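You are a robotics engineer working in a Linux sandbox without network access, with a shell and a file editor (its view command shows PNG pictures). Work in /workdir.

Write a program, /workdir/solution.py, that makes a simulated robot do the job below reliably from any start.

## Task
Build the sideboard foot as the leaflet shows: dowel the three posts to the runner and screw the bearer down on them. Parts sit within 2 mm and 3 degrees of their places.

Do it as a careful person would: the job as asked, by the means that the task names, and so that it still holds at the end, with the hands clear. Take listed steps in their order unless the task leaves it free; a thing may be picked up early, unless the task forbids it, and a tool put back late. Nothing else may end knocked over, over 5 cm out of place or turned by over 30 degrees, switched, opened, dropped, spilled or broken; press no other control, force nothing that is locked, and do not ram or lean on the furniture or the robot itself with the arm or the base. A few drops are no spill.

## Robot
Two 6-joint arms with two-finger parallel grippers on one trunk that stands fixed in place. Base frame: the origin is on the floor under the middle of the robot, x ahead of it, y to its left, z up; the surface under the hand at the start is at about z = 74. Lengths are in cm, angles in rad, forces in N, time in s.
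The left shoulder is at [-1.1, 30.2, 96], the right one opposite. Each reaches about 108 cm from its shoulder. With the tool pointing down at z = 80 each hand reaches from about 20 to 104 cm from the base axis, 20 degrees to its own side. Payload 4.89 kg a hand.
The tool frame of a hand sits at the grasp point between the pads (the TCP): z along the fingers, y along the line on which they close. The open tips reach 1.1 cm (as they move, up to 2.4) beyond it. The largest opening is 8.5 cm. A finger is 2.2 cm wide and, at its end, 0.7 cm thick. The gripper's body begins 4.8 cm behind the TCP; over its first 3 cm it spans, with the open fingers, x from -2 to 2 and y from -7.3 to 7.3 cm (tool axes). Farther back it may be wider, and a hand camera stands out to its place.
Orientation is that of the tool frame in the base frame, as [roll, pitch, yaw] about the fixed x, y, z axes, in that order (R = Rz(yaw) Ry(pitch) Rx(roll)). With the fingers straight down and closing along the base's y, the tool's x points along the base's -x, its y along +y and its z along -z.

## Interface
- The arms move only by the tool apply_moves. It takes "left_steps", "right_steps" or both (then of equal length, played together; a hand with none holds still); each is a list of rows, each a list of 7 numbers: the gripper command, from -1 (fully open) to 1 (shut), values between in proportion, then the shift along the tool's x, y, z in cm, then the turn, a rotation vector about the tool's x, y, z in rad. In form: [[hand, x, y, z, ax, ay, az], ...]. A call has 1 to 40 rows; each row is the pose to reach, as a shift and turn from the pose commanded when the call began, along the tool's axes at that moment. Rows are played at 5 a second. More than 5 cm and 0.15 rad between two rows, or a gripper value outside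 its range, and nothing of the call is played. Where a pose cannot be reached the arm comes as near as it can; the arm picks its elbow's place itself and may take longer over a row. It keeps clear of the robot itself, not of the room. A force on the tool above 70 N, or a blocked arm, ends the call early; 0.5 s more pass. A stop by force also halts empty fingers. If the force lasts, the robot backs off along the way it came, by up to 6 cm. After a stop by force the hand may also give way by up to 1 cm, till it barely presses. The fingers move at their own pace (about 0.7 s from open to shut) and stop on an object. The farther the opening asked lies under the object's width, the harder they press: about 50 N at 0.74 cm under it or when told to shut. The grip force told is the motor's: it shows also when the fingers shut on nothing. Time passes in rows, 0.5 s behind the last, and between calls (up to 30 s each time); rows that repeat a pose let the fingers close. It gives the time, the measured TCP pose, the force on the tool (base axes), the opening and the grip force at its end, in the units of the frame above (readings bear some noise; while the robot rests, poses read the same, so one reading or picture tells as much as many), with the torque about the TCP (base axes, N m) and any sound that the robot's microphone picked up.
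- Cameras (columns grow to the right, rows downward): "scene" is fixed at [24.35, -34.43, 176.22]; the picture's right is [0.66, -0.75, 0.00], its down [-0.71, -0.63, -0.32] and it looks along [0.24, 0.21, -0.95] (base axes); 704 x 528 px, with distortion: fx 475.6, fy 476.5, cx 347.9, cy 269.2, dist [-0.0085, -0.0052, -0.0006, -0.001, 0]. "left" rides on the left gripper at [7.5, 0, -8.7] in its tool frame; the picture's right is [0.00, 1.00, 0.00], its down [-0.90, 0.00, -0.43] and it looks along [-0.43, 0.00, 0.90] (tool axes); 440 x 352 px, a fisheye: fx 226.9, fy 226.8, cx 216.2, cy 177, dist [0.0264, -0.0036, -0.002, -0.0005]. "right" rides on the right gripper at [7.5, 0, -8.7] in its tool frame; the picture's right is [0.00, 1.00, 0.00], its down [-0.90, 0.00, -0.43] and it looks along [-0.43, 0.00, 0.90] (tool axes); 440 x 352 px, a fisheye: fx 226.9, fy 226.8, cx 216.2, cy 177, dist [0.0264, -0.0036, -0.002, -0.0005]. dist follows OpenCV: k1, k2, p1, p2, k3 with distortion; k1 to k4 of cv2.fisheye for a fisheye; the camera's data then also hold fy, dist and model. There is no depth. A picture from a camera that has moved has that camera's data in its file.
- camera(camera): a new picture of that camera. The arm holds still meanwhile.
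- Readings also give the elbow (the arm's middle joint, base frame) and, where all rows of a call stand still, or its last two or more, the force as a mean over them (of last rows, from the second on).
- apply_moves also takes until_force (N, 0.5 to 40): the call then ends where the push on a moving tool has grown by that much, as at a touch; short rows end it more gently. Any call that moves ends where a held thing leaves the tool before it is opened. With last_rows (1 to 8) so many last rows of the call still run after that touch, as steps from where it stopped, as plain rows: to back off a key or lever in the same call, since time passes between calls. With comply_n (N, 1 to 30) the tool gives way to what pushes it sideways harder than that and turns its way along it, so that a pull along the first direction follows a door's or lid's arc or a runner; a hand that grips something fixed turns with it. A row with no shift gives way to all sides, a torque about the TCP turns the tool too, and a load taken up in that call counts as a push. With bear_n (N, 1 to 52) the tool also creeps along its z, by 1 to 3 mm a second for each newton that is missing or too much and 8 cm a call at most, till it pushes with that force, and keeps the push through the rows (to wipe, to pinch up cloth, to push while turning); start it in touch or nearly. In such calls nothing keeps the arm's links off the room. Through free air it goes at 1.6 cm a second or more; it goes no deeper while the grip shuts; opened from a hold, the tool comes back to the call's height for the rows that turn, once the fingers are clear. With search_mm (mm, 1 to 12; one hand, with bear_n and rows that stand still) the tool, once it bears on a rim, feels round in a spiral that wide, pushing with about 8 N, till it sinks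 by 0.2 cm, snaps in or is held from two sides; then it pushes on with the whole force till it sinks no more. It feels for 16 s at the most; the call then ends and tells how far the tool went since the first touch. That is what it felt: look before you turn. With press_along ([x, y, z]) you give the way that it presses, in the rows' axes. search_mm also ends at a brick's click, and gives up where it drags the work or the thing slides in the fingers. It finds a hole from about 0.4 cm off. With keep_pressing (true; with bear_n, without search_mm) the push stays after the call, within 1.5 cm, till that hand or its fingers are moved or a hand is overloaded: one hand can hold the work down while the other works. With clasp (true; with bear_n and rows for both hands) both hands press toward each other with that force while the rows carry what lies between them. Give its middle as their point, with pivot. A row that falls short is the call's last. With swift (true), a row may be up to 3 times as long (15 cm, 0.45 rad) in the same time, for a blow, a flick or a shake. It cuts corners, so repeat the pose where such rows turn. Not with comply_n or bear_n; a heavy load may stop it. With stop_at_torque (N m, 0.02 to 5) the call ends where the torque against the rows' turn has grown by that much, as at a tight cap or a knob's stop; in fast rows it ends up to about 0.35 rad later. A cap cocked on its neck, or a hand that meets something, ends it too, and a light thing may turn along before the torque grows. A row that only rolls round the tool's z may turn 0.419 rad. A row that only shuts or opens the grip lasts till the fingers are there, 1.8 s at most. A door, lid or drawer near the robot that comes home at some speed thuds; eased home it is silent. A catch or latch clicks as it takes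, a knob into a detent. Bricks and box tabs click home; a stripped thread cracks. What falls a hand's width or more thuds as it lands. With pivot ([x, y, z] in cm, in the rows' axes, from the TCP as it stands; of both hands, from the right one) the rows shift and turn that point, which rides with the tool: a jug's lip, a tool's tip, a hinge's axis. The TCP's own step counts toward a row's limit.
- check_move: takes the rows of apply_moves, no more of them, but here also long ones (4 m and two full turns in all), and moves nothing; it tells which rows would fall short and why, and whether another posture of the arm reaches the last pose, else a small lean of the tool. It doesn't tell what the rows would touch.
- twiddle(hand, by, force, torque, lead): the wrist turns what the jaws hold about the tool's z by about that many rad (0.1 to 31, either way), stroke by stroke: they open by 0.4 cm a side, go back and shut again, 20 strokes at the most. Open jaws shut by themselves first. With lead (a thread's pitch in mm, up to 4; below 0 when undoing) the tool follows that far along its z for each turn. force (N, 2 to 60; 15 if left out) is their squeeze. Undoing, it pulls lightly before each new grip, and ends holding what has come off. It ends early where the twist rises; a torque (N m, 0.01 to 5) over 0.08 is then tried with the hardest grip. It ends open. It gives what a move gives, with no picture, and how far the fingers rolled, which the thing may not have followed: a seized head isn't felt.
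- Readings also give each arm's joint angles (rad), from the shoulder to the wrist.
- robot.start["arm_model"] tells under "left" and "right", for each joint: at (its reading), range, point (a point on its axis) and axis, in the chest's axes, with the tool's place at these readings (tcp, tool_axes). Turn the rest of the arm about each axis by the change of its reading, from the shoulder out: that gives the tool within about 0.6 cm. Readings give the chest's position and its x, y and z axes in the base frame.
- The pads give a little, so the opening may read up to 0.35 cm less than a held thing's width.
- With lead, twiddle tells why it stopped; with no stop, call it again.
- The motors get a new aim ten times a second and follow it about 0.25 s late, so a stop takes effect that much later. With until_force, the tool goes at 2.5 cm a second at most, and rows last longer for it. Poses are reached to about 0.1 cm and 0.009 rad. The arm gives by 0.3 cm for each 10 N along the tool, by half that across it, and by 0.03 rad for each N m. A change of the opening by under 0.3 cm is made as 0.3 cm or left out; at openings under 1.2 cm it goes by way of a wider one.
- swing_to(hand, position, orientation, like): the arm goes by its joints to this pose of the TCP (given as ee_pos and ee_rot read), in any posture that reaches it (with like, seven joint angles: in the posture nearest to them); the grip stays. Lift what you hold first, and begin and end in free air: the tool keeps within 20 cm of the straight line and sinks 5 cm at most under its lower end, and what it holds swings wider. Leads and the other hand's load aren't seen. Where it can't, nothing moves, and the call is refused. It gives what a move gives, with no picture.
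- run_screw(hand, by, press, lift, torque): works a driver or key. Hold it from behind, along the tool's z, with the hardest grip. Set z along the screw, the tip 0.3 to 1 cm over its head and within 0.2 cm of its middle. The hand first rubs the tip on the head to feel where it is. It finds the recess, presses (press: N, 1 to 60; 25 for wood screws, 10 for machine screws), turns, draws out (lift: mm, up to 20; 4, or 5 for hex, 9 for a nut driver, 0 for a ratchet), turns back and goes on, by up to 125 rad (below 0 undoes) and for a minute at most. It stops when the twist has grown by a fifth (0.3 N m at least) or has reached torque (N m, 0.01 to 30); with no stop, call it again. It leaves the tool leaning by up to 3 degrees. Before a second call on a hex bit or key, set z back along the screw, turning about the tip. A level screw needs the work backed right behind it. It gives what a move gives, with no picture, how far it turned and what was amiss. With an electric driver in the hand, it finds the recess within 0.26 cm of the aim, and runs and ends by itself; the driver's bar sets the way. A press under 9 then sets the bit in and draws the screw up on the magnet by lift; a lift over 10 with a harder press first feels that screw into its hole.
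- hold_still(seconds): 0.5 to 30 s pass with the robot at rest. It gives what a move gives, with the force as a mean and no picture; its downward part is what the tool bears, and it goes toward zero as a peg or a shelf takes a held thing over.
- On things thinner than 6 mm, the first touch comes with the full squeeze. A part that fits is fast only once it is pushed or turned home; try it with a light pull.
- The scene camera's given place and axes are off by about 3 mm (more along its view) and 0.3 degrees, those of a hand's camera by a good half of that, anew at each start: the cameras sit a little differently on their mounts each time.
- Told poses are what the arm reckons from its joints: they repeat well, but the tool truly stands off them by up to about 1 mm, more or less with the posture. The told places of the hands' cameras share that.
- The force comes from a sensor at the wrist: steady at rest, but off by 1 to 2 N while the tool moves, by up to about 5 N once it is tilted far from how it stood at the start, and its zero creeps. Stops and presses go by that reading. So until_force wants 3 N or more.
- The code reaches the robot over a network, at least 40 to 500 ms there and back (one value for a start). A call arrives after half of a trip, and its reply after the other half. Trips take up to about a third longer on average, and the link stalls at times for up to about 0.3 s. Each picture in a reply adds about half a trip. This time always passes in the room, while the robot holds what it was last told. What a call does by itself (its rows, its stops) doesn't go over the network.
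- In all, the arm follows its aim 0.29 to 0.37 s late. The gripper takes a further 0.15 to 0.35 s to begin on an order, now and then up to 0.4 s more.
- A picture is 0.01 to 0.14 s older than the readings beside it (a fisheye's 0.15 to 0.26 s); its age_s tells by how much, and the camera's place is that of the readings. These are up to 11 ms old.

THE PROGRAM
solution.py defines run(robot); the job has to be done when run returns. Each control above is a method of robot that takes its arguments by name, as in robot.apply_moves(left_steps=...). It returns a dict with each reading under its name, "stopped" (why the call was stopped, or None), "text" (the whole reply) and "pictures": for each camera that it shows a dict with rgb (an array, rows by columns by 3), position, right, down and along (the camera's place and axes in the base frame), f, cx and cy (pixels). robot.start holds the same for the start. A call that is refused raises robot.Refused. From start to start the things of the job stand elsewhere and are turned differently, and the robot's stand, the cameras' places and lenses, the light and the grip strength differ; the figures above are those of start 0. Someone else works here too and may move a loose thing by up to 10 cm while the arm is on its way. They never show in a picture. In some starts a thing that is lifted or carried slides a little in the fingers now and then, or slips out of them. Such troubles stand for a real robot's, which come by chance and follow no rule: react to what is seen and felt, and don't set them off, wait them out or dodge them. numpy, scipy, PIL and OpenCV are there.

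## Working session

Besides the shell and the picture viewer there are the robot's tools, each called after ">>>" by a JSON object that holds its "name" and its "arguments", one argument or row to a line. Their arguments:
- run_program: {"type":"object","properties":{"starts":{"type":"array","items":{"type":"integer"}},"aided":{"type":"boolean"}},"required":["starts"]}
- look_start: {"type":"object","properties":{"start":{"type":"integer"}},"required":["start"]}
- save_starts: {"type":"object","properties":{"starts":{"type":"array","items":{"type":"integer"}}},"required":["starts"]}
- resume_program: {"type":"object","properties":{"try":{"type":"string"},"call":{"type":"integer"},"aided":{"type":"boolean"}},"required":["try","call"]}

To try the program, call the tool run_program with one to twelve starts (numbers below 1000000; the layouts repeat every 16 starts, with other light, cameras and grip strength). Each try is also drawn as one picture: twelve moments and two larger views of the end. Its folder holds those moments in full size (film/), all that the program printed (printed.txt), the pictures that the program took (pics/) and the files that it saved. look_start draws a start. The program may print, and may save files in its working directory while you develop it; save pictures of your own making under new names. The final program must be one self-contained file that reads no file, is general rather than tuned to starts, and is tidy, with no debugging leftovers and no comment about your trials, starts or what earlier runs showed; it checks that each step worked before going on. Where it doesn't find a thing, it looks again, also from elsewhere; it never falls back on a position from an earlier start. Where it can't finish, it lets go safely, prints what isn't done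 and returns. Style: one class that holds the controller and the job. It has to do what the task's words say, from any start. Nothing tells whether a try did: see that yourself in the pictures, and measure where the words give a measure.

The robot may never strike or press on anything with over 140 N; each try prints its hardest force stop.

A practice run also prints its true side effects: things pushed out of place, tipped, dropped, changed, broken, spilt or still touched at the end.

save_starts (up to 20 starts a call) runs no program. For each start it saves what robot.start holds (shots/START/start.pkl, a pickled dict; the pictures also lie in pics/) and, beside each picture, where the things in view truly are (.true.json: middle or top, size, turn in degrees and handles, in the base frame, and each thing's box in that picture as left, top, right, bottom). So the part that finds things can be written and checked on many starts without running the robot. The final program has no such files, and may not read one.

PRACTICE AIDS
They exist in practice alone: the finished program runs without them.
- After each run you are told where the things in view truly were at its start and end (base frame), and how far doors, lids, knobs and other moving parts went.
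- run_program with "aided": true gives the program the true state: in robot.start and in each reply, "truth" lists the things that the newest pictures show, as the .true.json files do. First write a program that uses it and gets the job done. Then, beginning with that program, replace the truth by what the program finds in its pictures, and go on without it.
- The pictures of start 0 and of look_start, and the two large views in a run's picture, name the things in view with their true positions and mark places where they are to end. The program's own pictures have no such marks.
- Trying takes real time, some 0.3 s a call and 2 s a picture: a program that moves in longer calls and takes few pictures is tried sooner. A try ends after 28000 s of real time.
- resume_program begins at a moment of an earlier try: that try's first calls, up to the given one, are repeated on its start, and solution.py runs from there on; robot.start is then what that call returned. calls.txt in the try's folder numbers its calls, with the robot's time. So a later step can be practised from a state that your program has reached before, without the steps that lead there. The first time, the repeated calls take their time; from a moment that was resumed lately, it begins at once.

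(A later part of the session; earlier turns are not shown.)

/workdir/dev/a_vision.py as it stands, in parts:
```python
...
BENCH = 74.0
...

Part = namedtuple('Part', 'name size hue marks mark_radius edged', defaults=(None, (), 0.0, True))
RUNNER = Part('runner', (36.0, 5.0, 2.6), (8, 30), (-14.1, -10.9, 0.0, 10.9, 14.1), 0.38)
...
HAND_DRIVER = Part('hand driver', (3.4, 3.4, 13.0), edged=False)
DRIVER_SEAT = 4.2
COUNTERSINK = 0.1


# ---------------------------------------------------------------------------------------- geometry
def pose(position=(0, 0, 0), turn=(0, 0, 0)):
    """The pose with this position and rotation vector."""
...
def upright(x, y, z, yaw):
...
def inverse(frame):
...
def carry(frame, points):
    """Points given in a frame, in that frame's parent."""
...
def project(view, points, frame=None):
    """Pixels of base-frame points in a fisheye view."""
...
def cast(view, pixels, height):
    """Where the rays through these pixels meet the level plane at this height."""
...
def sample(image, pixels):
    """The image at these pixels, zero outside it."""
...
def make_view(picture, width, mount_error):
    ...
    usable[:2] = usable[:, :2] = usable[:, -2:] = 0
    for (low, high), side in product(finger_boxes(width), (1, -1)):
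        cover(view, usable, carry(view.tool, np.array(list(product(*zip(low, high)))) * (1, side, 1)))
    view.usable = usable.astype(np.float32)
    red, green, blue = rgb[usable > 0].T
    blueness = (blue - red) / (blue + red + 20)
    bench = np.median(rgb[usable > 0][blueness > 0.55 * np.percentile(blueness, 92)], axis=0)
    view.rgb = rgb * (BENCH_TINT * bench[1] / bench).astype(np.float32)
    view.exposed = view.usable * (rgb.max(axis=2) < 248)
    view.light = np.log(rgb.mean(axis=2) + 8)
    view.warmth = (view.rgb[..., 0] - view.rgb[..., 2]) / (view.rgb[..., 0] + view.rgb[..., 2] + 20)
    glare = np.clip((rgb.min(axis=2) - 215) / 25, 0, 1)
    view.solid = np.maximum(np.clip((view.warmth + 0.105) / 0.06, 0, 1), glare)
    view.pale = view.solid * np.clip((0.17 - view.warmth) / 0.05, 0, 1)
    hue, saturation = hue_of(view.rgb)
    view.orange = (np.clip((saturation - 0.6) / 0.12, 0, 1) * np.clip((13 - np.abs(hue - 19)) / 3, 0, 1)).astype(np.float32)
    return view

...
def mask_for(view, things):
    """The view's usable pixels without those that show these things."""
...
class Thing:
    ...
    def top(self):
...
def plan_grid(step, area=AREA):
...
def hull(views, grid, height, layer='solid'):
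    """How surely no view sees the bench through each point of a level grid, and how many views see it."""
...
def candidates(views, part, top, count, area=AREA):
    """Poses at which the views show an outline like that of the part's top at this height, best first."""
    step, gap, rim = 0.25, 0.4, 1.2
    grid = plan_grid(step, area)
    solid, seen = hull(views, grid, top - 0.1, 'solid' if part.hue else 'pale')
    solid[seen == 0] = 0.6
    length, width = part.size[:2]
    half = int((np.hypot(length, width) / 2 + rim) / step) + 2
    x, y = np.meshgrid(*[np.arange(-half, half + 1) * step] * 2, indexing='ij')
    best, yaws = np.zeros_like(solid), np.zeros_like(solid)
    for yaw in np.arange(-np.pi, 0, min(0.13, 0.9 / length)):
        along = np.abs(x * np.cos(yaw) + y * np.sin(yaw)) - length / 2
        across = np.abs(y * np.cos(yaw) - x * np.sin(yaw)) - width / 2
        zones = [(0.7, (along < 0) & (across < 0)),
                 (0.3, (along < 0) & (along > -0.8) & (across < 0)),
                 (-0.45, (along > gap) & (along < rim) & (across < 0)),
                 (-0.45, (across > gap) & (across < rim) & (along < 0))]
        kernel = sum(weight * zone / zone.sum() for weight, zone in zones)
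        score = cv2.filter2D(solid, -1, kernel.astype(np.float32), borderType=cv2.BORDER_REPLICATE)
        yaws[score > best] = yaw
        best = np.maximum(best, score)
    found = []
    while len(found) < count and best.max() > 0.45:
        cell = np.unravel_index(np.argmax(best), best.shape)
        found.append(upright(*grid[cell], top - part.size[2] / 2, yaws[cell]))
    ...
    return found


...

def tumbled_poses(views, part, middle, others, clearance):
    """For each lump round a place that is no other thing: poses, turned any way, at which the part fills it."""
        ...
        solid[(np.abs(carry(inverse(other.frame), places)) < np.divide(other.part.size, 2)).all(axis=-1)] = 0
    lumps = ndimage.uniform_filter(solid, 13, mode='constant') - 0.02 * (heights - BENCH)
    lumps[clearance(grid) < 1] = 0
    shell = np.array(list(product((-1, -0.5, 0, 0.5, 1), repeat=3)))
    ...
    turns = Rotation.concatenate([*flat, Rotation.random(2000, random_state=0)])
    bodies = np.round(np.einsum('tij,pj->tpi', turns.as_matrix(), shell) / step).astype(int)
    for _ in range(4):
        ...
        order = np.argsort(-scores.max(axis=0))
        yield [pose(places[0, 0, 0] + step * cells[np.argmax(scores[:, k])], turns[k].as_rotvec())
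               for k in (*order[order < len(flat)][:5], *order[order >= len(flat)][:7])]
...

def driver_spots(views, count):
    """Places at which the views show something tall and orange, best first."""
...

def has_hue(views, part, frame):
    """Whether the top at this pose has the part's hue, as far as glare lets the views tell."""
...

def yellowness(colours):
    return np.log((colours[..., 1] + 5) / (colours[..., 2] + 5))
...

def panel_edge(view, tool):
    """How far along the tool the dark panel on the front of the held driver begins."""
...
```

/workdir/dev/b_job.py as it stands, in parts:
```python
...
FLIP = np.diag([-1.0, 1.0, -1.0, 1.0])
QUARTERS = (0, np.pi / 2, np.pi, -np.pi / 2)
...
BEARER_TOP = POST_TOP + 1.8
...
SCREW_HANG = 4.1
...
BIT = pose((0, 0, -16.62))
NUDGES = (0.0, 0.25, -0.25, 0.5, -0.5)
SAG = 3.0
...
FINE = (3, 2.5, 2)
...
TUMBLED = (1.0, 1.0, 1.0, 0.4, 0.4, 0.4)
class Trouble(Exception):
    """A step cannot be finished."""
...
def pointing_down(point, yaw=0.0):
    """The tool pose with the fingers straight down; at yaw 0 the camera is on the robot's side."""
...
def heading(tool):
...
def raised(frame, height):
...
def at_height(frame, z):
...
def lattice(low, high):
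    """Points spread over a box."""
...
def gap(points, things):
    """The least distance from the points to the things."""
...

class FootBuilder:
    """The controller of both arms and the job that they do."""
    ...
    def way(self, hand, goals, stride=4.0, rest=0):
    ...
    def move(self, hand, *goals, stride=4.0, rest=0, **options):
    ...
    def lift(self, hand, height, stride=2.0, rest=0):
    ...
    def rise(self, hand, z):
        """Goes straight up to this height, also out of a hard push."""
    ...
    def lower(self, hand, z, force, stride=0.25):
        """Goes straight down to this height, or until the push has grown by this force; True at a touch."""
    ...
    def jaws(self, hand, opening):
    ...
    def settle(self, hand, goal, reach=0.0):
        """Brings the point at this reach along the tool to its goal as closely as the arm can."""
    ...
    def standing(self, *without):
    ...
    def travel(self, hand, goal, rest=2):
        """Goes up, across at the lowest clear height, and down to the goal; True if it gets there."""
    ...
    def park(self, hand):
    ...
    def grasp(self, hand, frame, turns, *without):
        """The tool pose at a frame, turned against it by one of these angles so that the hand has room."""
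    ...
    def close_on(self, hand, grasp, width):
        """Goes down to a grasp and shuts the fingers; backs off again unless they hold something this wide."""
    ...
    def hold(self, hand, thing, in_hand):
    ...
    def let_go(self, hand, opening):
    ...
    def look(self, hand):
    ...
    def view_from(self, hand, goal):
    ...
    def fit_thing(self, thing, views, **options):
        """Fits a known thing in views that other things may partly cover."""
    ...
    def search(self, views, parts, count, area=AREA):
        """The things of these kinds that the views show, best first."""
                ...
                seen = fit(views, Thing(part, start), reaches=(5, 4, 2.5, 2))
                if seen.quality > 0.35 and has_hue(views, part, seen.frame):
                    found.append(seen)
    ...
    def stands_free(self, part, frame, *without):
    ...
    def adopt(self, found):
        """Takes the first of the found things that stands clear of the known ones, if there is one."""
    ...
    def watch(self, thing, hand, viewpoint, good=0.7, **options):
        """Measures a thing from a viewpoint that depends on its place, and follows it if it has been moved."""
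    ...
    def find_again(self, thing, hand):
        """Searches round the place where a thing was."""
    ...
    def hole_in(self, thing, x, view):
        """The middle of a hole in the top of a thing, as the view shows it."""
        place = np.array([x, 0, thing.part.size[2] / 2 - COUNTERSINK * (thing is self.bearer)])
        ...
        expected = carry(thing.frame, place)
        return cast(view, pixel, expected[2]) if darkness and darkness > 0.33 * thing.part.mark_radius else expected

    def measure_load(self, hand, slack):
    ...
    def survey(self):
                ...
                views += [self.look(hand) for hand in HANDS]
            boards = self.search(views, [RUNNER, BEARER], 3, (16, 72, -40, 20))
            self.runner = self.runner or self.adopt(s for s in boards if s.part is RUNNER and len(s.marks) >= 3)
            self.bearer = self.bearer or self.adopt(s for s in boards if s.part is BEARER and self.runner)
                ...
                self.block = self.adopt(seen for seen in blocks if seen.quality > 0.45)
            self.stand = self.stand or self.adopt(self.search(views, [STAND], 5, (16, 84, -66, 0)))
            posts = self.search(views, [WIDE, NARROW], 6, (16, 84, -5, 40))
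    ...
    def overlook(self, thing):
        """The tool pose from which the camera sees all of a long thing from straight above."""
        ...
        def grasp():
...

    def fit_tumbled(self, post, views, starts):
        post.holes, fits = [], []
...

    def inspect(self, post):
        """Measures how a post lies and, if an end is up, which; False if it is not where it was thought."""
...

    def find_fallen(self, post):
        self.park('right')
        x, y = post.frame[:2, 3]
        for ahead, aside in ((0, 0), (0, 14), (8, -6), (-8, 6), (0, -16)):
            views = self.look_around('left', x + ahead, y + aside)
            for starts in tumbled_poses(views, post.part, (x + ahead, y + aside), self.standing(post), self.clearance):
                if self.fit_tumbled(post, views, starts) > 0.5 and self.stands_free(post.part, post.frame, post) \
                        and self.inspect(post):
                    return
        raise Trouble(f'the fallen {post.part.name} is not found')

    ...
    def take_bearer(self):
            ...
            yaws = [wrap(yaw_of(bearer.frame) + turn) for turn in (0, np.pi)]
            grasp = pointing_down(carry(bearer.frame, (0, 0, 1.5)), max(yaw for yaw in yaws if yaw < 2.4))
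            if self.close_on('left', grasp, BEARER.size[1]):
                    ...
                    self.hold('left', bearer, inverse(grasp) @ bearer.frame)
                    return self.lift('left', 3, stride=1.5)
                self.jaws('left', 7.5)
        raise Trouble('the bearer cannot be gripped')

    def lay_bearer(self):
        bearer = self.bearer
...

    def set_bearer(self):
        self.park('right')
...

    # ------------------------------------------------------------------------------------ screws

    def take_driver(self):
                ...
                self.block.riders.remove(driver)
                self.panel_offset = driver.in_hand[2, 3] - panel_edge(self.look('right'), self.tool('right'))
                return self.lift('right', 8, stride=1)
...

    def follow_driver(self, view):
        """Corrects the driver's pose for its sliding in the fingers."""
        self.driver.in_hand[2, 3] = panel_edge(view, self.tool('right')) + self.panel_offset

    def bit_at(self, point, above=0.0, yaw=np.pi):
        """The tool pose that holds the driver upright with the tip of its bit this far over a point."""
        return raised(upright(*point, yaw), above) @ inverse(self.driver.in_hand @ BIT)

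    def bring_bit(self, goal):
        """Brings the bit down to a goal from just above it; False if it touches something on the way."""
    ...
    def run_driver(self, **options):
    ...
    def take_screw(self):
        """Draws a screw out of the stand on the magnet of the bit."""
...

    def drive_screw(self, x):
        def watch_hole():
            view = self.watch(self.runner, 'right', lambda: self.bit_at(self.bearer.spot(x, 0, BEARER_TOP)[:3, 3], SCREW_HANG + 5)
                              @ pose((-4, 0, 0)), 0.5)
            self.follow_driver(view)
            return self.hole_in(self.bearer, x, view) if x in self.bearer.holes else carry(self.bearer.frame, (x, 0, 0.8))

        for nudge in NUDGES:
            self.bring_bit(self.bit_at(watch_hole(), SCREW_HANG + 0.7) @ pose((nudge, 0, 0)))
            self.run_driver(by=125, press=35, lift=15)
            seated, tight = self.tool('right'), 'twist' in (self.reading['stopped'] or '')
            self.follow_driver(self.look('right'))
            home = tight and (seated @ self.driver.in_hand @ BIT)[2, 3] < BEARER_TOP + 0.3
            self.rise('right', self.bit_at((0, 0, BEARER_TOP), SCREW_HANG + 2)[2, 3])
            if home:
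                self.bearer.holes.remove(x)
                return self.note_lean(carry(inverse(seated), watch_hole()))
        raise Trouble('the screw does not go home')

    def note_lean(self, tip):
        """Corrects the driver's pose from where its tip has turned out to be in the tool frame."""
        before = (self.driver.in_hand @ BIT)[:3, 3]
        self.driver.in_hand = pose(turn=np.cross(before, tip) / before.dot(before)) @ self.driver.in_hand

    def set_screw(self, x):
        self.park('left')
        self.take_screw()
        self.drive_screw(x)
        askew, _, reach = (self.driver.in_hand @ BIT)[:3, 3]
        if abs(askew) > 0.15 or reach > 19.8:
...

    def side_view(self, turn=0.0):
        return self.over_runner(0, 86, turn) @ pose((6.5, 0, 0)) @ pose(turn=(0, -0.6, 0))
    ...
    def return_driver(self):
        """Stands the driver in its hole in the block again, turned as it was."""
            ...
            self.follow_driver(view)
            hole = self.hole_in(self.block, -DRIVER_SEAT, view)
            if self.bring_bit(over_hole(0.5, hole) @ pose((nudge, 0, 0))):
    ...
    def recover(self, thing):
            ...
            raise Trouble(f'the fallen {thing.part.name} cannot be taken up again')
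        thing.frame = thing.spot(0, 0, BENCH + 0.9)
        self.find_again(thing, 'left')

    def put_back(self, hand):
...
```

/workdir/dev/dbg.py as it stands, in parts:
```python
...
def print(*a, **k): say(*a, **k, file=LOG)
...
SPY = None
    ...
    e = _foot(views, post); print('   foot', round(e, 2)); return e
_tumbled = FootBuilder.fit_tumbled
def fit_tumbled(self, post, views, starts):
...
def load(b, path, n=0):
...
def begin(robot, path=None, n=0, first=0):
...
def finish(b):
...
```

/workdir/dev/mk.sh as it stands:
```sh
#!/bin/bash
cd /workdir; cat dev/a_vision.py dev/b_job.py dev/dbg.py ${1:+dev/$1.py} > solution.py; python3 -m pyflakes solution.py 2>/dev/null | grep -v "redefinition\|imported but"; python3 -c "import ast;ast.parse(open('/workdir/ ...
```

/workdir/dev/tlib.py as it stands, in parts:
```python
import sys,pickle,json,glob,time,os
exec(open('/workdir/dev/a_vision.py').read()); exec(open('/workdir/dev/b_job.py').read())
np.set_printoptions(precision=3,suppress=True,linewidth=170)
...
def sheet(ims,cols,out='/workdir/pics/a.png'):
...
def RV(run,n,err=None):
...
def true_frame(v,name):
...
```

```bash
cd /workdir; python3 dev/show.py 032_start139 2 5 160,120,280,210 243 247; cp pics/a.png pics/b.png; python3 dev/show.py 032_start148 2 5 160,120,280,210 334 338; python3 -c "
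import cv2,numpy as np
cv2.imwrite('pics/a.png',np.vstack([cv2.imread('pics/b.png'),cv2.imread('pics/a.png')]))"; python3 - <<'EOF'
import pickle
d=pickle.load(open('/workdir/runs/032_start139/v247.pkl','rb'))
for t in d['truth']: 
    if 'bearer' in t['name']: print(t)
d=pickle.load(open('/workdir/runs/032_start139/v258.pkl','rb'))
for t in d['truth']: 
    if 'bearer' in t['name']: print(t)
EOF
```

```text
{'name': 'foot bearer', 'centre': [27.5, -6.0, 74.9], 'size': [33.0, 5.0, 1.8], 'yaw': -90.0, 'tilt': 180, 'foot_top_z': [74.0, 75.8]}
{'name': 'foot bearer', 'centre': [18.4, -7.8, 5.5], 'size': [33.0, 5.0, 1.8], 'yaw': -97.0, 'tilt': 0, 'foot_top_z': [4.6, 6.4]}
```

View /workdir/pics/a.png

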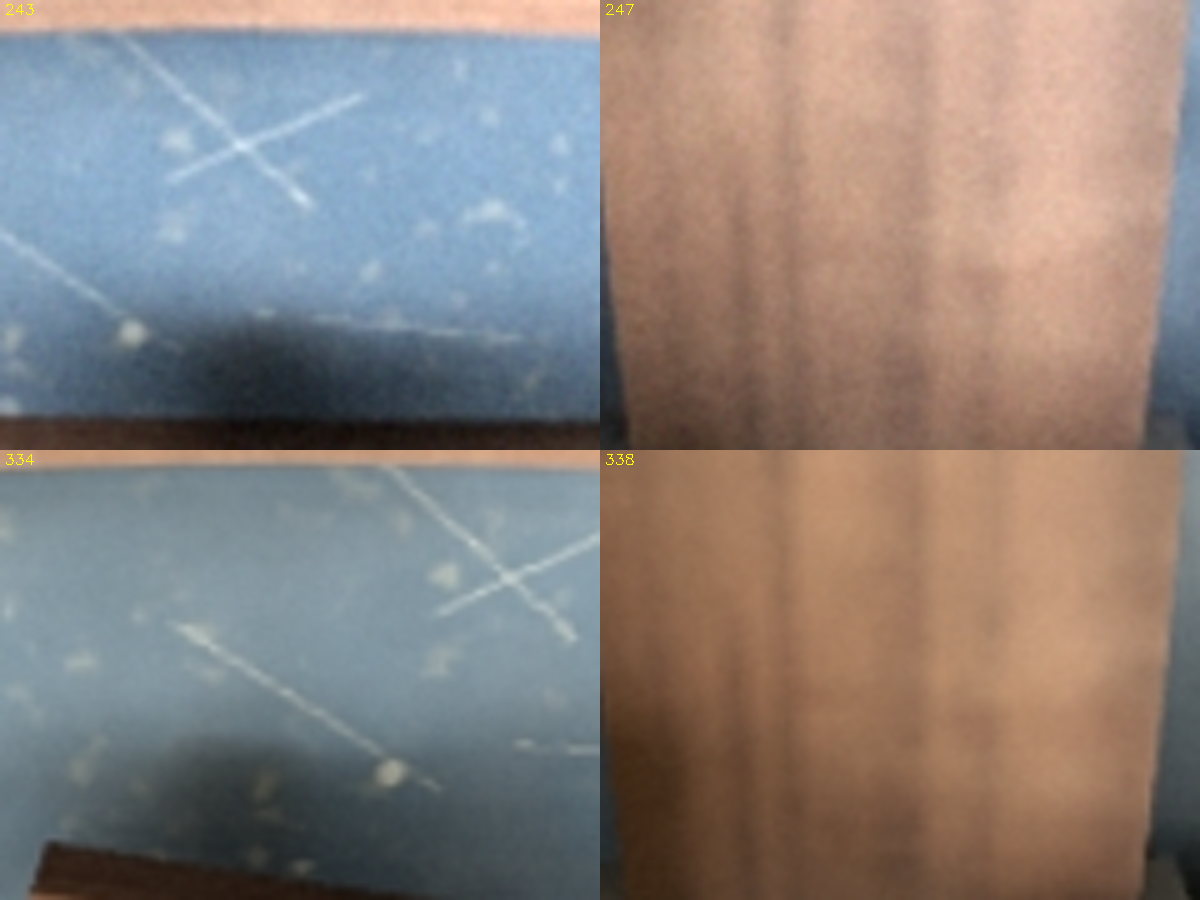

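```bash
cd /workdir; cat > dev/t33.py <<'EOF'
exec(open('/workdir/dev/tlib.py').read())
ims=[]
for run,n in (('032_start139',243),('032_start139',247),('032_start148',334),('032_start148',338)):
    v=RV(run,n); f=true_frame(v,'foot bearer'); l=np.arange(-1.2,1.2,0.008)
    P=np.stack([*np.meshgrid(l,l,indexing='ij'),np.full((len(l),)*2,0.9)],-1)
    ims.append(sample(v.d['rgb'],project(v,carry(f,P)))[...,::-1])
sheet(ims,4)
EOF
python3 dev/t33.py
```

```text
(no output)
```

View /workdir/pics/a.png

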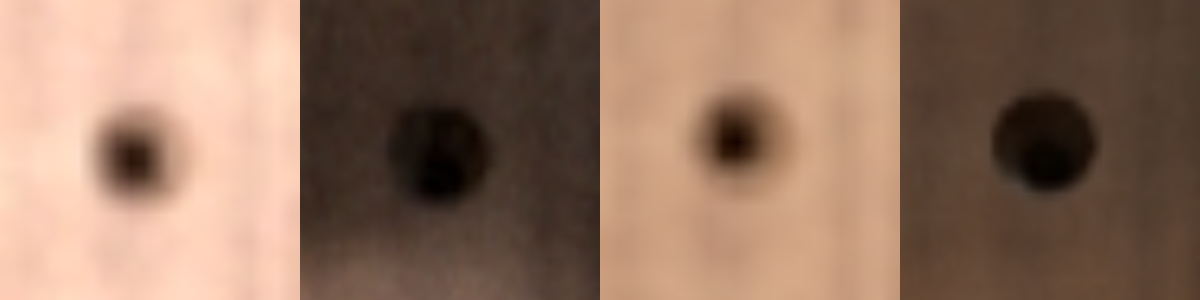

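```bash
cd /workdir; cp dev/a_vision.py dev/a_vision_032.py; cp dev/b_job.py dev/b_job_032.py; python3 - <<'EOF'
def sub(s,a,b):
    assert s.count(a)==1,(s.count(a),a); return s.replace(a,b)
def cut(s,a,b,new=''):
    i=s.index(a); j=s.index(b,i) if b else len(s); return s[:i]+new+s[j:]
p='dev/a_vision.py'; s=open(p).read()
s=cut(s,"Part = namedtuple","DRIVER_SEAT",'''Part = namedtuple('Part', 'name size marks mark_radius layer edged', defaults=((), 0.0, 'solid', True))
RUNNER = Part('runner', (36.0, 5.0, 2.6), (-14.1, -10.9, 0.0, 10.9, 14.1), 0.38)
BEARER = Part('bearer', (33.0, 5.0, 1.8), (-12.5, 0.0, 12.5), 0.24)
WIDE = Part('wide post', (5.6, 3.6, 6.0), (0.0,), 0.15, 'pale')
NARROW = Part('narrow post', (4.0, 3.6, 6.0), (0.0,), 0.15, 'pale')
DOWEL = Part('dowel', (0.8, 0.8, 3.0))
STAND = Part('stand', (12.0, 6.0, 3.9))
BLOCK = Part('tool block', (19.0, 7.0, 7.0), (), 0.45)
DRIVER = Part('driver', (3.95, 3.95, 10.4))
HAND_DRIVER = Part('hand driver', (3.4, 3.4, 13.0), edged=False)
''')
s=sub(s,"'solid' if part.hue else 'pale')","part.layer)")
s=cut(s,"def has_hue(","def yellowness(")
s=sub(s,"    view.exposed = view.usable * (rgb.max(axis=2) < 248)\n","")
s=cut(s,"def panel_edge(",None,'''def panel_ends(view, tool):
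    """Where along the tool the dark panel on the front of the held driver seems to begin and to end."""
    def rim(along):
        strip = np.array([[(2.1, y, z) for z in along] for y in (-0.8, -0.4, 0, 0.4, 0.8)])
        red, _, blue = sample(view.rgb, project(view, carry(tool, strip))).mean(axis=0).T
        return along[np.argmax(ndimage.gaussian_filter1d(red - blue, 8, order=1))]

    near = rim(np.arange(5.5, -1.5, -0.01))
    return near, rim(near + np.arange(4, 7.6, 0.015))
''')
s=cut(s,"def tumbled_poses(","    lumps = ndimage.uniform_filter",'''def carve(views, middle, reach, others, layer):
    """Places over the bench round a middle, and how surely each is filled by something besides the others."""
    (x, y), heights = middle, np.arange(BENCH - 0.45, BENCH + 15, VOXEL)
    grid = plan_grid(VOXEL, (x - reach, x + reach, y - reach, y + reach))
    places = np.stack([np.dstack([grid, np.full(grid.shape[:2], z)]) for z in heights], axis=2)
    solid = np.dstack([filled * (seen > 1) for filled, seen in (hull(views, grid, z, layer) for z in heights)])
    solid[places[..., 2] < BENCH] = 0
    for other in others:
        solid[(np.abs(carry(inverse(other.frame), places)) < np.divide(other.part.size, 2)).all(axis=-1)] = 0
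    return places, solid


def stretched_poses(views, part, middle, others, clearance):
    """For each long lump round a place that is no other thing: poses of the part along it, rolled any way."""
    places, solid = carve(views, middle, 30, others, 'solid')
    solid[clearance(places[:, :, 0, :2]) < 1] = 0
    points = places[solid > 0.5]
    unexplained = sum(sample(mask_for(view, others), project(view, points)[None])[0] for view in views)
    solid[solid > 0.5] = unexplained > 0.5
    labels, count = ndimage.label(ndimage.binary_opening(solid > 0.5, np.ones((3, 3, 3))))
    for label in 1 + np.argsort(-np.bincount(labels.ravel())[1:])[:3]:
        points = places[labels == label]
        centre = points.mean(axis=0)
        axis = np.linalg.eigh(np.cov(points.T))[1][:, -1]
        centre += axis * np.mean(np.percentile((points - centre) @ axis, (0.5, 99.5)))
        along = upright(*centre, np.arctan2(axis[1], axis[0])) @ pose(turn=(0, -np.arcsin(axis[2]), 0))
        yield [along @ pose(turn=(roll, 0, 0)) for roll in np.arange(0, np.pi, np.pi / 8)]


def tumbled_poses(views, part, middle, others, clearance):
    """For each lump round a place that is no other thing: poses, turned any way, at which the part fills it."""
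    places, solid = carve(views, middle, 22, others, 'solid')
    solid = (solid + carve(views, middle, 22, others, part.layer)[1]) / 2
''')
s=sub(s,"- 0.02 * (heights - BENCH)","- 0.02 * (places[..., 2] - BENCH)")
s=sub(s,"lumps[clearance(grid) < 1] = 0","lumps[clearance(places[:, :, 0, :2]) < 1] = 0")
s=sub(s,"shell) / step)","shell) / VOXEL)")
s=sub(s,"places[0, 0, 0] + step * cells","places[0, 0, 0] + VOXEL * cells")
s=sub(s,"COUNTERSINK = 0.1\n","COUNTERSINK = 0.1\nVOXEL = 0.3\n")
s=sub(s,"def driver_spots(",'''def sink_contrast(view, bearer):
    """How much the face of the bearer that its z points to stands out where its top has a countersink."""
    def ring(radius):
        spots = [(radius * np.cos(angle), radius * np.sin(angle), 0.9) for angle in np.arange(0, 6.2, 0.2)]
        return sample(view.light, project(view, carry(bearer.frame, [spots])))[0]

    return np.mean(np.abs(ring(0.35) - ring(0.6)))


def driver_spots(''')
open(p,'w').write(s)

p='dev/b_job.py'; s=open(p).read()
s=sub(s,"if seen.quality > 0.35 and has_hue(views, part, seen.frame):","if seen.quality > 0.5 and len(seen.marks) >= 0.75 * len(part.marks) * (part.layer == 'solid'):")
s=sub(s,"if s.part is RUNNER and len(s.marks) >= 3)","if s.part is RUNNER)")
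s=sub(s,"self.search(views, [RUNNER, BEARER], 3, (16, 72, -40, 20))","self.search(views, [RUNNER, BEARER], 4, (16, 72, -40, 20))")
s=sub(s,"self.adopt(self.search(views, [STAND], 5, (16, 84, -66, 0)))","self.adopt(s for s in self.search(views, [STAND], 5, (16, 84, -66, 0)) if s.quality > 0.6)")
# driver
s=sub(s,"panel_edge(self.look('right'), self.tool('right'))","panel_ends(self.look('right'), self.tool('right'))[0]")
s=cut(s,"    def follow_driver(","    def bit_at(",'''    def follow_driver(self, view):
        """Corrects the driver's pose for its sliding and tilting in the fingers; a tilt makes its panel seem longer."""
        near, far = panel_ends(view, self.tool('right'))
        tilt = pose(turn=(0, TILT_PER_CM * (far - near - PANEL), 0))
        self.driver.in_hand = tilt @ pose((0, 0, near + self.panel_offset), (np.pi, 0, 0))

''')
s=sub(s,"NUDGES =","PANEL, TILT_PER_CM = 6.31, 0.053\nNUDGES =")
s=cut(s,"    def drive_screw(","    def side_view(",'''    def drive_screw(self, x):
        def viewpoint():
            return self.bit_at(self.bearer.spot(x, 0, BEARER_TOP)[:3, 3], SCREW_HANG + 5) @ pose((-4, 0, 0))

        for nudge in NUDGES:
            view = self.watch(self.runner, 'right', viewpoint, 0.5)
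            self.follow_driver(view)
            hole, _ = self.hole_in(self.bearer, x, view)
            self.bring_bit(self.bit_at(hole, SCREW_HANG + 0.7) @ pose((nudge, 0, 0)))
            self.run_driver(by=125, press=35, lift=15)
            tight = 'twist' in (self.reading['stopped'] or '')
            self.follow_driver(self.look('right'))
            down = (self.tool('right') @ self.driver.in_hand @ BIT)[2, 3] < BEARER_TOP + 0.3
            self.rise('right', self.bit_at(hole, SCREW_HANG + 2)[2, 3])
            if tight and down:
                if self.hole_in(self.bearer, x, self.view_from('right', viewpoint()))[1]:
                    raise Trouble('the screw has been lost on the way')
                return self.bearer.holes.remove(x)
        raise Trouble('the screw does not go home')

    def set_screw(self, x):
        self.park('left')
        self.take_screw()
        self.drive_screw(x)
        askew, _, reach = (self.driver.in_hand @ BIT)[:3, 3]
        if abs(askew) > 0.8 or reach > 19.9:
            self.return_driver()

''')
s=sub(s,'''        """The middle of a hole in the top of a thing, as the view shows it."""''','''        """The middle of a hole in the top of a thing, and whether the view shows it open."""''')
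s=sub(s,"""        return cast(view, pixel, expected[2]) if darkness and darkness > 0.33 * thing.part.mark_radius else expected
""","""        if darkness and darkness > 0.33 * thing.part.mark_radius:
            return cast(view, pixel, expected[2]), True
        return expected, False
""")
s=sub(s,"hole = self.hole_in(self.block, -DRIVER_SEAT, view)","hole, _ = self.hole_in(self.block, -DRIVER_SEAT, view)")
# bearer
s=sub(s,"carry(bearer.frame, (0, 0, 1.5))","carry(bearer.frame, (0, 0, 1.4))")
s=sub(s,"return self.lift('left', 3, stride=1.5)\n                self.jaws('left', 7.5)","return self.lift('left', 1.5)\n                self.jaws('left', 7.5)")
s=cut(s,"    def lay_bearer(","    def set_bearer(",'''    def beside_runner(self):
        """A free place for the bearer on the robot's side of the runner."""
        side = np.sign(inverse(self.runner.frame)[1, 3])
        body = lattice(*np.outer((-0.5, 0.5), BEARER.size))
        spots = [self.runner.spot(x, 11 * side, BENCH + 0.9) for x in (0, -3, -6, -9)]
        return max(spots, key=lambda spot: min(2.5, gap(carry(spot, body), self.standing(self.bearer))))

    def lay_bearer(self):
        """Carries the bearer low from the bench's edge to the runner, and only there up onto the posts."""
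        bearer = self.bearer

        def holding_at(place):
            return max((place @ pose(turn=(0, 0, turn)) @ inverse(bearer.in_hand) for turn in (0, np.pi)), key=heading)

        def goal():
            return holding_at(self.runner.spot(0, 0, BEARER_TOP - 0.9))

        if bearer.frame[0, 3] < self.beside_runner()[0, 3] - 1:
            self.travel('left', raised(holding_at(self.beside_runner()), 1.5), rest=0)
        for _ in range(3):
            self.move('left', at_height(self.aim['left'], goal()[2, 3] + 2.5), raised(goal(), 2.5))
            touched = self.lower('left', goal()[2, 3] + 0.8, 5, 0.4)
            if not touched:
                self.settle('left', raised(goal(), 0.8))
            if touched or self.lower('left', goal()[2, 3] - 0.6, 5, 0.12):
                self.let_go('left', 7.5).frame = self.runner.spot(0, 0, BEARER_TOP - 0.9)
                return self.lift('left', 5)
            self.watch(self.runner, 'left', lambda: goal() @ pose((0, 8, -5)), 0.6)
        raise Trouble('the bearer does not come to rest on the posts')

''')
s=sub(s,"""            for starts in tumbled_poses(views, post.part, (x + ahead, y + aside), self.standing(post), self.clearance):
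                if self.fit_tumbled(post, views, starts) > 0.5 and self.stands_free(post.part, post.frame, post) \\
                        and self.inspect(post):
                    return
        raise Trouble(f'the fallen {post.part.name} is not found')""","""            for starts in poses(views, thing.part, (x + ahead, y + aside), self.standing(thing), self.clearance):
                if self.fit_tumbled(thing, views, starts) > 0.5 and self.stands_free(thing.part, thing.frame, thing) \\
                        and inspect(thing):
                    return
        raise Trouble(f'the fallen {thing.part.name} is not found')""")
s=sub(s,"""    def find_fallen(self, post):
        self.park('right')
        x, y = post.frame[:2, 3]
""","""    def find_fallen(self, thing):
        poses, inspect = (stretched_poses, self.inspect_bearer) if thing is self.bearer else (tumbled_poses, self.inspect)
        self.park('right')
        x, y = thing.frame[:2, 3]
""")
s=cut(s,"    def fit_tumbled(","    def inspect(",'''    def fit_tumbled(self, thing, views, starts):
        thing.holes, fits = [], []
        for thing.frame in starts:
            fits.append(self.fit_thing(thing, views, slack=TUMBLED, reaches=(7, 5, 3, 2.5, 2)))
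        best = max(fits, key=lambda seen: seen.quality)
        thing.holes, thing.frame = list(thing.part.marks), best.frame
        return best.quality

''')
s=sub(s,"    # ------------------------------------------------------------------------------------ screws\n",'''    # ------------------------------------------------------------------------------------ a fallen bearer

    def inspect_bearer(self, bearer):
        """Measures how the bearer lies and, if a broad face is up, which; False if it is not where it was thought."""
        self.park('right')
        over = self.overlook(bearer)
        views = [self.view_from('left', over @ pose(shift)) for shift in ((5, -9, 0), (-7, 0, 0), (5, 9, 0))]
        if self.fit_tumbled(bearer, views, [bearer.frame @ pose(turn=(roll, 0, 0)) for roll in (0, 0.3, -0.3)]) < 0.6:
            return False
        if abs(bearer.frame[2, 2]) > 0.7:
            bearer.frame = bearer.frame @ (FLIP if bearer.frame[2, 2] < 0 else np.eye(4))
            view = self.view_from('left', self.grasp('left', bearer.spot(0, 0, bearer.top() + 4), QUARTERS) @ pose((-3, 0, 0)))
            bearer.frame = self.fit_thing(bearer, [view], slack=(0.3, 0.3, 0, 0, 0, 0), reaches=FINE).frame
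            if sink_contrast(view, bearer) < 0.1:
                bearer.frame = bearer.frame @ FLIP
        return True

    def bearer_grips(self, offsets):
        """Tool poses in the bearer's frame: across its width and across its thickness, at offsets along it."""
        return [pose(turn=(0, end, 0)) @ pose(turn=(quarter * np.pi / 2, 0, 0)) @ pose((offset, 0, -(1.4, 2.2)[quarter % 2]))
                for end, quarter, offset in product((0, np.pi), range(4), offsets)]

    def open_for(self, hand, part, grip):
        """Opens the hand for a grip on a part; tells the part's width there."""
        width = np.abs(grip[:3, 1]) @ part.size
        self.opening[hand] = width + 1.8
        return width

    def drag_bearer(self):
        """Draws the bearer away from the runner under the finger tips."""
        away = self.runner.frame[:3, 1] * np.sign((inverse(self.runner.frame) @ self.bearer.frame)[1, 3])
        self.opening['left'] = 0
        tool = self.grasp('left', self.bearer.spot(0, 0, self.bearer.top() + 2.4), QUARTERS, self.bearer)
        self.travel('left', raised(tool, 2))
        if self.lower('left', BENCH + 3, 5):
            self.move('left', pose(6 * away) @ self.aim['left'], stride=0.7, bear_n=10)
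            self.aim['left'] = self.tool('left')
        self.lift('left', 6)
        self.bearer.frame = pose(6 * away) @ self.bearer.frame

    def hand_over(self, meeting, grip):
        """Brings the left hand to a pose where the right one takes its load at a grip in the load's frame."""
        load = self.held['left']
        self.travel('left', meeting)
        goal = meeting @ load.in_hand @ grip
        width = self.open_for('right', load.part, grip)
        self.travel('right', goal @ pose((0, 0, -9)))
        if self.move('right', goal, stride=0.6, until_force=8) or abs(self.jaws('right', 0) - width) > 0.35:
            raise Trouble(f'the {load.part.name} cannot be handed over')
        self.let_go('left', load.width + 1.8)
        self.hold('right', load, inverse(grip))
        self.move('left', meeting @ pose((0, 0, -9)), stride=2)
        self.park('left')

    def shift_bearer(self, grip):
        """Lays the bearer beside the runner, with a quarter turn from hand to hand if that brings its top round."""
        bearer, hand = self.bearer, 'left'
        if not self.close_on(hand, bearer.frame @ grip, self.open_for(hand, BEARER, grip)):
            return
        self.hold(hand, bearer, inverse(grip))
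        self.lift(hand, 2)
        if grip[2, 2] > 0.5 or grip[2, 1] < -0.5:
            offset = grip[:3, 3] @ grip[:3, 0]
            turned = (grip @ pose(turn=(-np.pi / 2, 0, 0)))[:3, :3]
            taking = next(each for each in self.bearer_grips([offset - 11]) if np.allclose(each[:3, :3], turned))
            self.hand_over(MEETING, taking)
            hand, grip = 'right', taking
        spot = self.beside_runner()
        level = self.grasp(hand, at_height(spot, BENCH + np.abs(grip[:3, 2]) @ BEARER.size / 2), QUARTERS[::2])
        goal = level @ pose(grip[:3, 3] @ grip[:3, :3])
        self.travel(hand, raised(goal, 2.5), rest=1)
        self.lower(hand, goal[2, 3] - 0.6, 5, 0.2)
        self.let_go(hand, bearer.width + 1.8).frame = goal @ bearer.in_hand
        self.lift(hand, 8)

    def right_bearer(self):
        """Finds the fallen bearer and brings it to lie flat, with its top up and room for the hand."""
        def room(grip):
            self.open_for('left', BEARER, grip)
            return self.room('left', [raised(bearer.frame @ grip, z) for z in (0, 2, 4, 6)], bearer)

        def merit(grip):
            return min(0.8, room(grip)) - 0.4 * grip[2, 1] - 0.02 * abs(grip[0, 3]) - (bearer.frame @ grip)[2, 2]

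        bearer = self.bearer
        self.find_fallen(bearer)
        for _ in range(6):
            middle = self.bearer_grips([0])[2]
            if bearer.frame[2, 2] > 0.998 and bearer.frame[2, 3] < BENCH + 1.3 and room(middle) > 0.6:
                bearer.frame = bearer.spot(0, 0, BENCH + 0.9)
                return
            grips = [grip for grip in self.bearer_grips((2, 4, 6, 8))
                     if (bearer.frame @ grip)[2, 2] < -0.65 and abs(heading(bearer.frame @ grip)) < 2.3 and room(grip) > 0.15]
            if grips:
                self.shift_bearer(max(grips, key=merit))
            else:
                self.drag_bearer()
            if not self.inspect_bearer(bearer):
                self.find_fallen(bearer)
        raise Trouble('the fallen bearer cannot be laid right')

    # ------------------------------------------------------------------------------------ screws
''')
s=sub(s,"class FootBuilder:","MEETING = pointing_down((37, 6, 90)) @ pose(turn=(np.pi / 4, 0, 0))\n\n\nclass FootBuilder:")
s=sub(s,"""        thing.frame = thing.spot(0, 0, BENCH + 0.9)
        self.find_again(thing, 'left')
""","""        self.right_bearer()
""")
open(p,'w').write(s)
p='dev/dbg.py'; s=open(p).read()
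s=sub(s,"_tumbled =","""_sink = sink_contrast
def sink_contrast(view, bearer):
    e = _sink(view, bearer); print('   sink', round(e, 2), [t.get('tilt') for t in SPY.seen if 'bearer' in t['name']]); return e
_tumbled =""")
open(p,'w').write(s)
EOF
grep -n "STATE 9" runs/032_start1{39,48,43}/log.txt | head; cat > dev/e14.py <<'EOF'
def run(robot):
    b = begin(robot, '/workdir/runs/032_start139/state_9.pkl', 239, first=9)
    steps = b.steps; b.steps = lambda: steps()[:1]
    finish(b)
EOF
ls -la runs/032_start139/state_9.pkl; cat runs/032_start139/calls.txt | sed -n 236,243p | cut -c1-120
```

```text
runs/032_start139/log.txt:293:STATE 9 call 239
runs/032_start139/log.txt:321:STATE 9 call 258
runs/032_start148/log.txt:393:STATE 9 call 330
runs/032_start148/log.txt:421:STATE 9 call 349
runs/032_start143/log.txt:298:STATE 9 call 243
-rw-r--r-- 1 agent agent 460195 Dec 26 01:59 runs/032_start139/state_9.pkl
236 422.2 s apply_moves
237 423.6 s apply_moves
238 424.8 s apply_moves
239 426.4 s apply_moves
240 428.6 s apply_moves
241 428.8 s camera
242 431.4 s apply_moves
243 431.6 s cameraTraceback (most recent call last):
  File "<stdin>", line 302, in <module>
  File "<stdin>", line 2, in sub
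AssertionError: (2, '_tumbled =')
```

```bash
cd /workdir; wc -l dev/a_vision.py dev/b_job.py dev/dbg.py; cat dev/dbg.py; cat dev/mk.sh; cat dev/e14.py
```

```text
  561 dev/a_vision.py
 1044 dev/b_job.py
  118 dev/dbg.py
 1723 total


import pickle, json, time, inspect, traceback
np.set_printoptions(precision=2, suppress=True, linewidth=200)
LOG = open('log.txt', 'a', buffering=1); say = print
def print(*a, **k): say(*a, **k, file=LOG)
SKIP = ('play', 'move', 'run', 'call', '<listcomp>', '<module>', 'look', 'main', '_run_code', '_run_module_code', 'run_path', '_run_module_as_main', '<genexpr>', '<lambda>', 'build', 'step', 'view_from', 'wrapped', 'lift')
def who(n=9): return '<'.join(fr.function for fr in inspect.stack(0)[2:n] if fr.function not in SKIP)
class Spy:
    def __init__(s, robot): s.r = robot; s.n = 0; s.start = robot.start; s.Refused = robot.Refused; s.known = {}; s.last = robot.start; s.seen = []; s.b = None
    def __getattr__(s, name):
        f = getattr(s.r, name)
        def call(**kw):
            try: res = f(**kw)
            except s.Refused as e: print('REFUSED', name, e); raise
            s.n += 1; w = who()
            if name == 'camera':
                h = kw['camera']; s.last = res if 'left_ee_pos' in res else s.last
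                d = dict(res['pictures'][h]); d['who'] = w; d['truth'] = res.get('truth'); d['width'] = s.last[h + '_width'] if h != 'scene' else 0
                d['hand'] = h; d['mount'] = s.b.mount.get(h); s.b.reading = s.last; d['tools'] = {k: s.b.tool(k) for k in HANDS}; d['held'] = {k: v and (v.part.name, v.in_hand) for k, v in s.b.held.items()}
                pickle.dump(d, open(f'v{s.n:03d}.pkl', 'wb')); s.seen = res.get('truth') or []
                extra = ''
                load = s.b.held.get(h)
                if load and s.seen:
                    T = s.b.tool(h); key = {'driver': 'electric cross screwdriver'}.get(load.part.name, load.part.name)
                    c = [t for t in s.seen if t['name'].endswith(key)]
                    if c:
                        t = min(c, key=lambda t: np.linalg.norm(np.array(t['centre']) - T[:3, 3]))
                        extra = f"INHAND {load.part.name} {carry(inverse(T), t['centre'])} tilt {t.get('tilt')} model {load.in_hand[:3, 3]}"
                        sh = [q for q in s.seen if q['name'].endswith('shaft')]
                        if load.part is DRIVER and sh:
                            p, q = carry(inverse(T), t['centre']), carry(inverse(T), sh[0]['centre'])
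                            extra = f"TIP true {q + (q - p) * 0.466} model {(load.in_hand @ BIT)[:3, 3]}"
                print(f'#{s.n} pic {h[0]} {w}', extra)
                for t in s.seen:
                    if t['name'] in ('foot runner', 'foot bearer', 'screw stand', 'tool block', 'narrow post'):
                        o = s.known.get(t['name']); s.known[t['name']] = t
                        if o and np.linalg.norm(np.subtract(o['centre'], t['centre'])[:2]) > 0.8 and abs(o['centre'][2] - t['centre'][2]) < 0.3 and t['centre'][2] < 78 and not load:
                            print('MOVED', t['name'], o['centre'], o.get('yaw'), '->', t['centre'], t.get('yaw'))
            elif 'left_ee_pos' in res:
                s.last = res
                hs = [h for h in HANDS if h + '_steps' in kw or kw.get('hand') == h] or HANDS
                for h in hs:
                    print(f"#{s.n} t{res['t']:.0f} {h[0]} {w[:44]}", np.array(res[h + '_ee_pos']), *(['rot', np.array(res[h + '_ee_rot']) * 57.3] if name == 'run_screw' else []), 'F', np.array(res[h + '_ft_force']), 'w', res[h + '_width'], 'g', round(res[h + '_grip_force']), re.sub(r'stopped in row \d+ \(\w+ hand\): the force on the tool changed by as much.*', 'TOUCH', res['stopped'] or '')[:200])
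                for l in res['text'].split('\n'):
                    if not l.startswith(('t:', 'left_', 'right_', 'chest', 'stopped', 'stops so far', 'truth', 'left joints allow', 'right joints allow', 'turned: 0.0')) and l.strip(): print('      |', l[:400])
            return res
        return call
    def show(s, *names):
        for t in s.seen:
            if any(n in t['name'] for n in names): print('      T', t['name'], t['centre'], t.get('yaw'), t.get('tilt'), t.get('foot_top_z'))
import re
SPY = None
_fit, _cal, _grey = fit, calibrate, slot_yellowness
def fit(views, thing, *a, **k):
    s = _fit(views, thing, *a, **k); w = who(7); part, start = thing.part, thing.frame
    if not any(x in w for x in ('search', 'fit_block', 'sort_posts', 'fit_tumbled')):
        c = [t for t in SPY.seen if part.name in t['name'] and 'shaft' not in t['name']]
        t = c and min(c, key=lambda t: np.linalg.norm(np.array(t['centre']) - s.frame[:3, 3]))
        d = inverse(start) @ s.frame
        print(f'   fit {part.name} q{s.quality:.2f} n{s.sought.astype(int)} m{len(s.marks)} d', d[:3, 3], np.degrees(turn_of(d)).round(1), 'err', t and (s.frame[:3, 3] - t['centre']), w[:30])
    return s
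def calibrate(views, start):
    r = _cal(views, start); print('   cal', len(r[2]), round(r[2].std(), 3)); return r
def slot_yellowness(*a):
    g = _grey(*a); print('   grey', a[2], round(g, 2)); return g
_foot = foot_darkness
def foot_darkness(views, post):
    e = _foot(views, post); print('   foot', round(e, 2)); return e
_tumbled = FootBuilder.fit_tumbled
def fit_tumbled(self, post, views, starts):
    q = _tumbled(self, post, views, starts)
    c = [t for t in SPY.seen if post.part.name in t['name']]
    t = c and min(c, key=lambda t: np.linalg.norm(np.array(t['centre']) - post.frame[:3, 3]))
    print(f'   tumbled {post.part.name} q{q:.2f} at', post.frame[:3, 3], 'up', post.frame[2, :3], 'z', post.frame[:3, 2], 'err', t and post.frame[:3, 3] - t['centre'], t and (t.get('size'), t.get('tilt')))
    return q
FootBuilder.fit_tumbled = fit_tumbled
_spot = FootBuilder.clear_spot
def clear_spot(self, post):
    t0 = time.time(); s = _spot(self, post); print('   spot', s[:3, 3], round(yaw_of(s), 2), round(time.time() - t0, 1), 's'); return s
FootBuilder.clear_spot = clear_spot
def save(b, tag):
    def enc(v):
        if isinstance(v, Thing): return ('T', id(v))
        if isinstance(v, list): return [enc(x) for x in v]
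        if isinstance(v, dict): return {k: enc(x) for k, x in v.items()}
        return v
    alls = {id(t): t for t in b.things + [h for h in b.held.values() if h]}
    d = {k: enc(v) for k, v in vars(b).items() if k not in ('robot', 'steps')}
    d['all'] = {i: {k: (v.name if k == 'part' else enc(v)) for k, v in vars(t).items()} for i, t in alls.items()}
    pickle.dump(d, open(f'state_{tag}.pkl', 'wb')); print('STATE', tag, 'call', b.robot.n)
def load(b, path, n=0):
    d = pickle.load(open(path, 'rb')); alls = d.pop('all'); parts = {v.name: v for k, v in globals().items() if isinstance(v, Part)}
    objs = {i: Thing(DOWEL, None) for i in alls}
    def dec(v):
        if isinstance(v, tuple) and len(v) == 2 and isinstance(v[0], str) and v[0] == 'T': return objs[v[1]]
        if isinstance(v, list): return [dec(x) for x in v]
        if isinstance(v, dict): return {k: dec(x) for k, x in v.items()}
        return v
    for i, t in alls.items(): vars(objs[i]).update({k: parts[v] if k == 'part' else dec(v) for k, v in t.items()})
    vars(b).update({k: dec(v) for k, v in d.items()}); b.reading = {**b.reading, **b.robot.start}; b.robot.start = {**pickle.load(open('/workdir/shots/0/start.pkl', 'rb')), **b.robot.start}; b.robot.last = b.reading; b.robot.n = n
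def begin(robot, path=None, n=0, first=0):
    global SPY
    SPY = Spy(robot); b = SPY.b = FootBuilder(SPY)
    if path: load(b, path, n)
    steps = b.steps()
    def wrap_step(i, name, f):
        def step():
            save(b, i); print('STEP', i, name); return f()
        return name, step
    b.steps = lambda: [wrap_step(i, *s) for i, s in enumerate(steps)][first:]
    return b
def finish(b):
    try: b.build()
    except Exception: print('CRASH', traceback.format_exc())
    for h in HANDS: b.robot.camera(camera=h)
    b.robot.camera(camera='scene')
def run(robot): finish(begin(robot))
#!/bin/bash
cd /workdir; cat dev/a_vision.py dev/b_job.py dev/dbg.py ${1:+dev/$1.py} > solution.py; python3 -m pyflakes solution.py 2>/dev/null | grep -v "redefinition\|imported but"; python3 -c "import ast;ast.parse(open('/workdir/solution.py').read())"
def run(robot):
    b = begin(robot, '/workdir/runs/032_start139/state_9.pkl', 239, first=9)
    steps = b.steps; b.steps = lambda: steps()[:1]
    finish(b)
```

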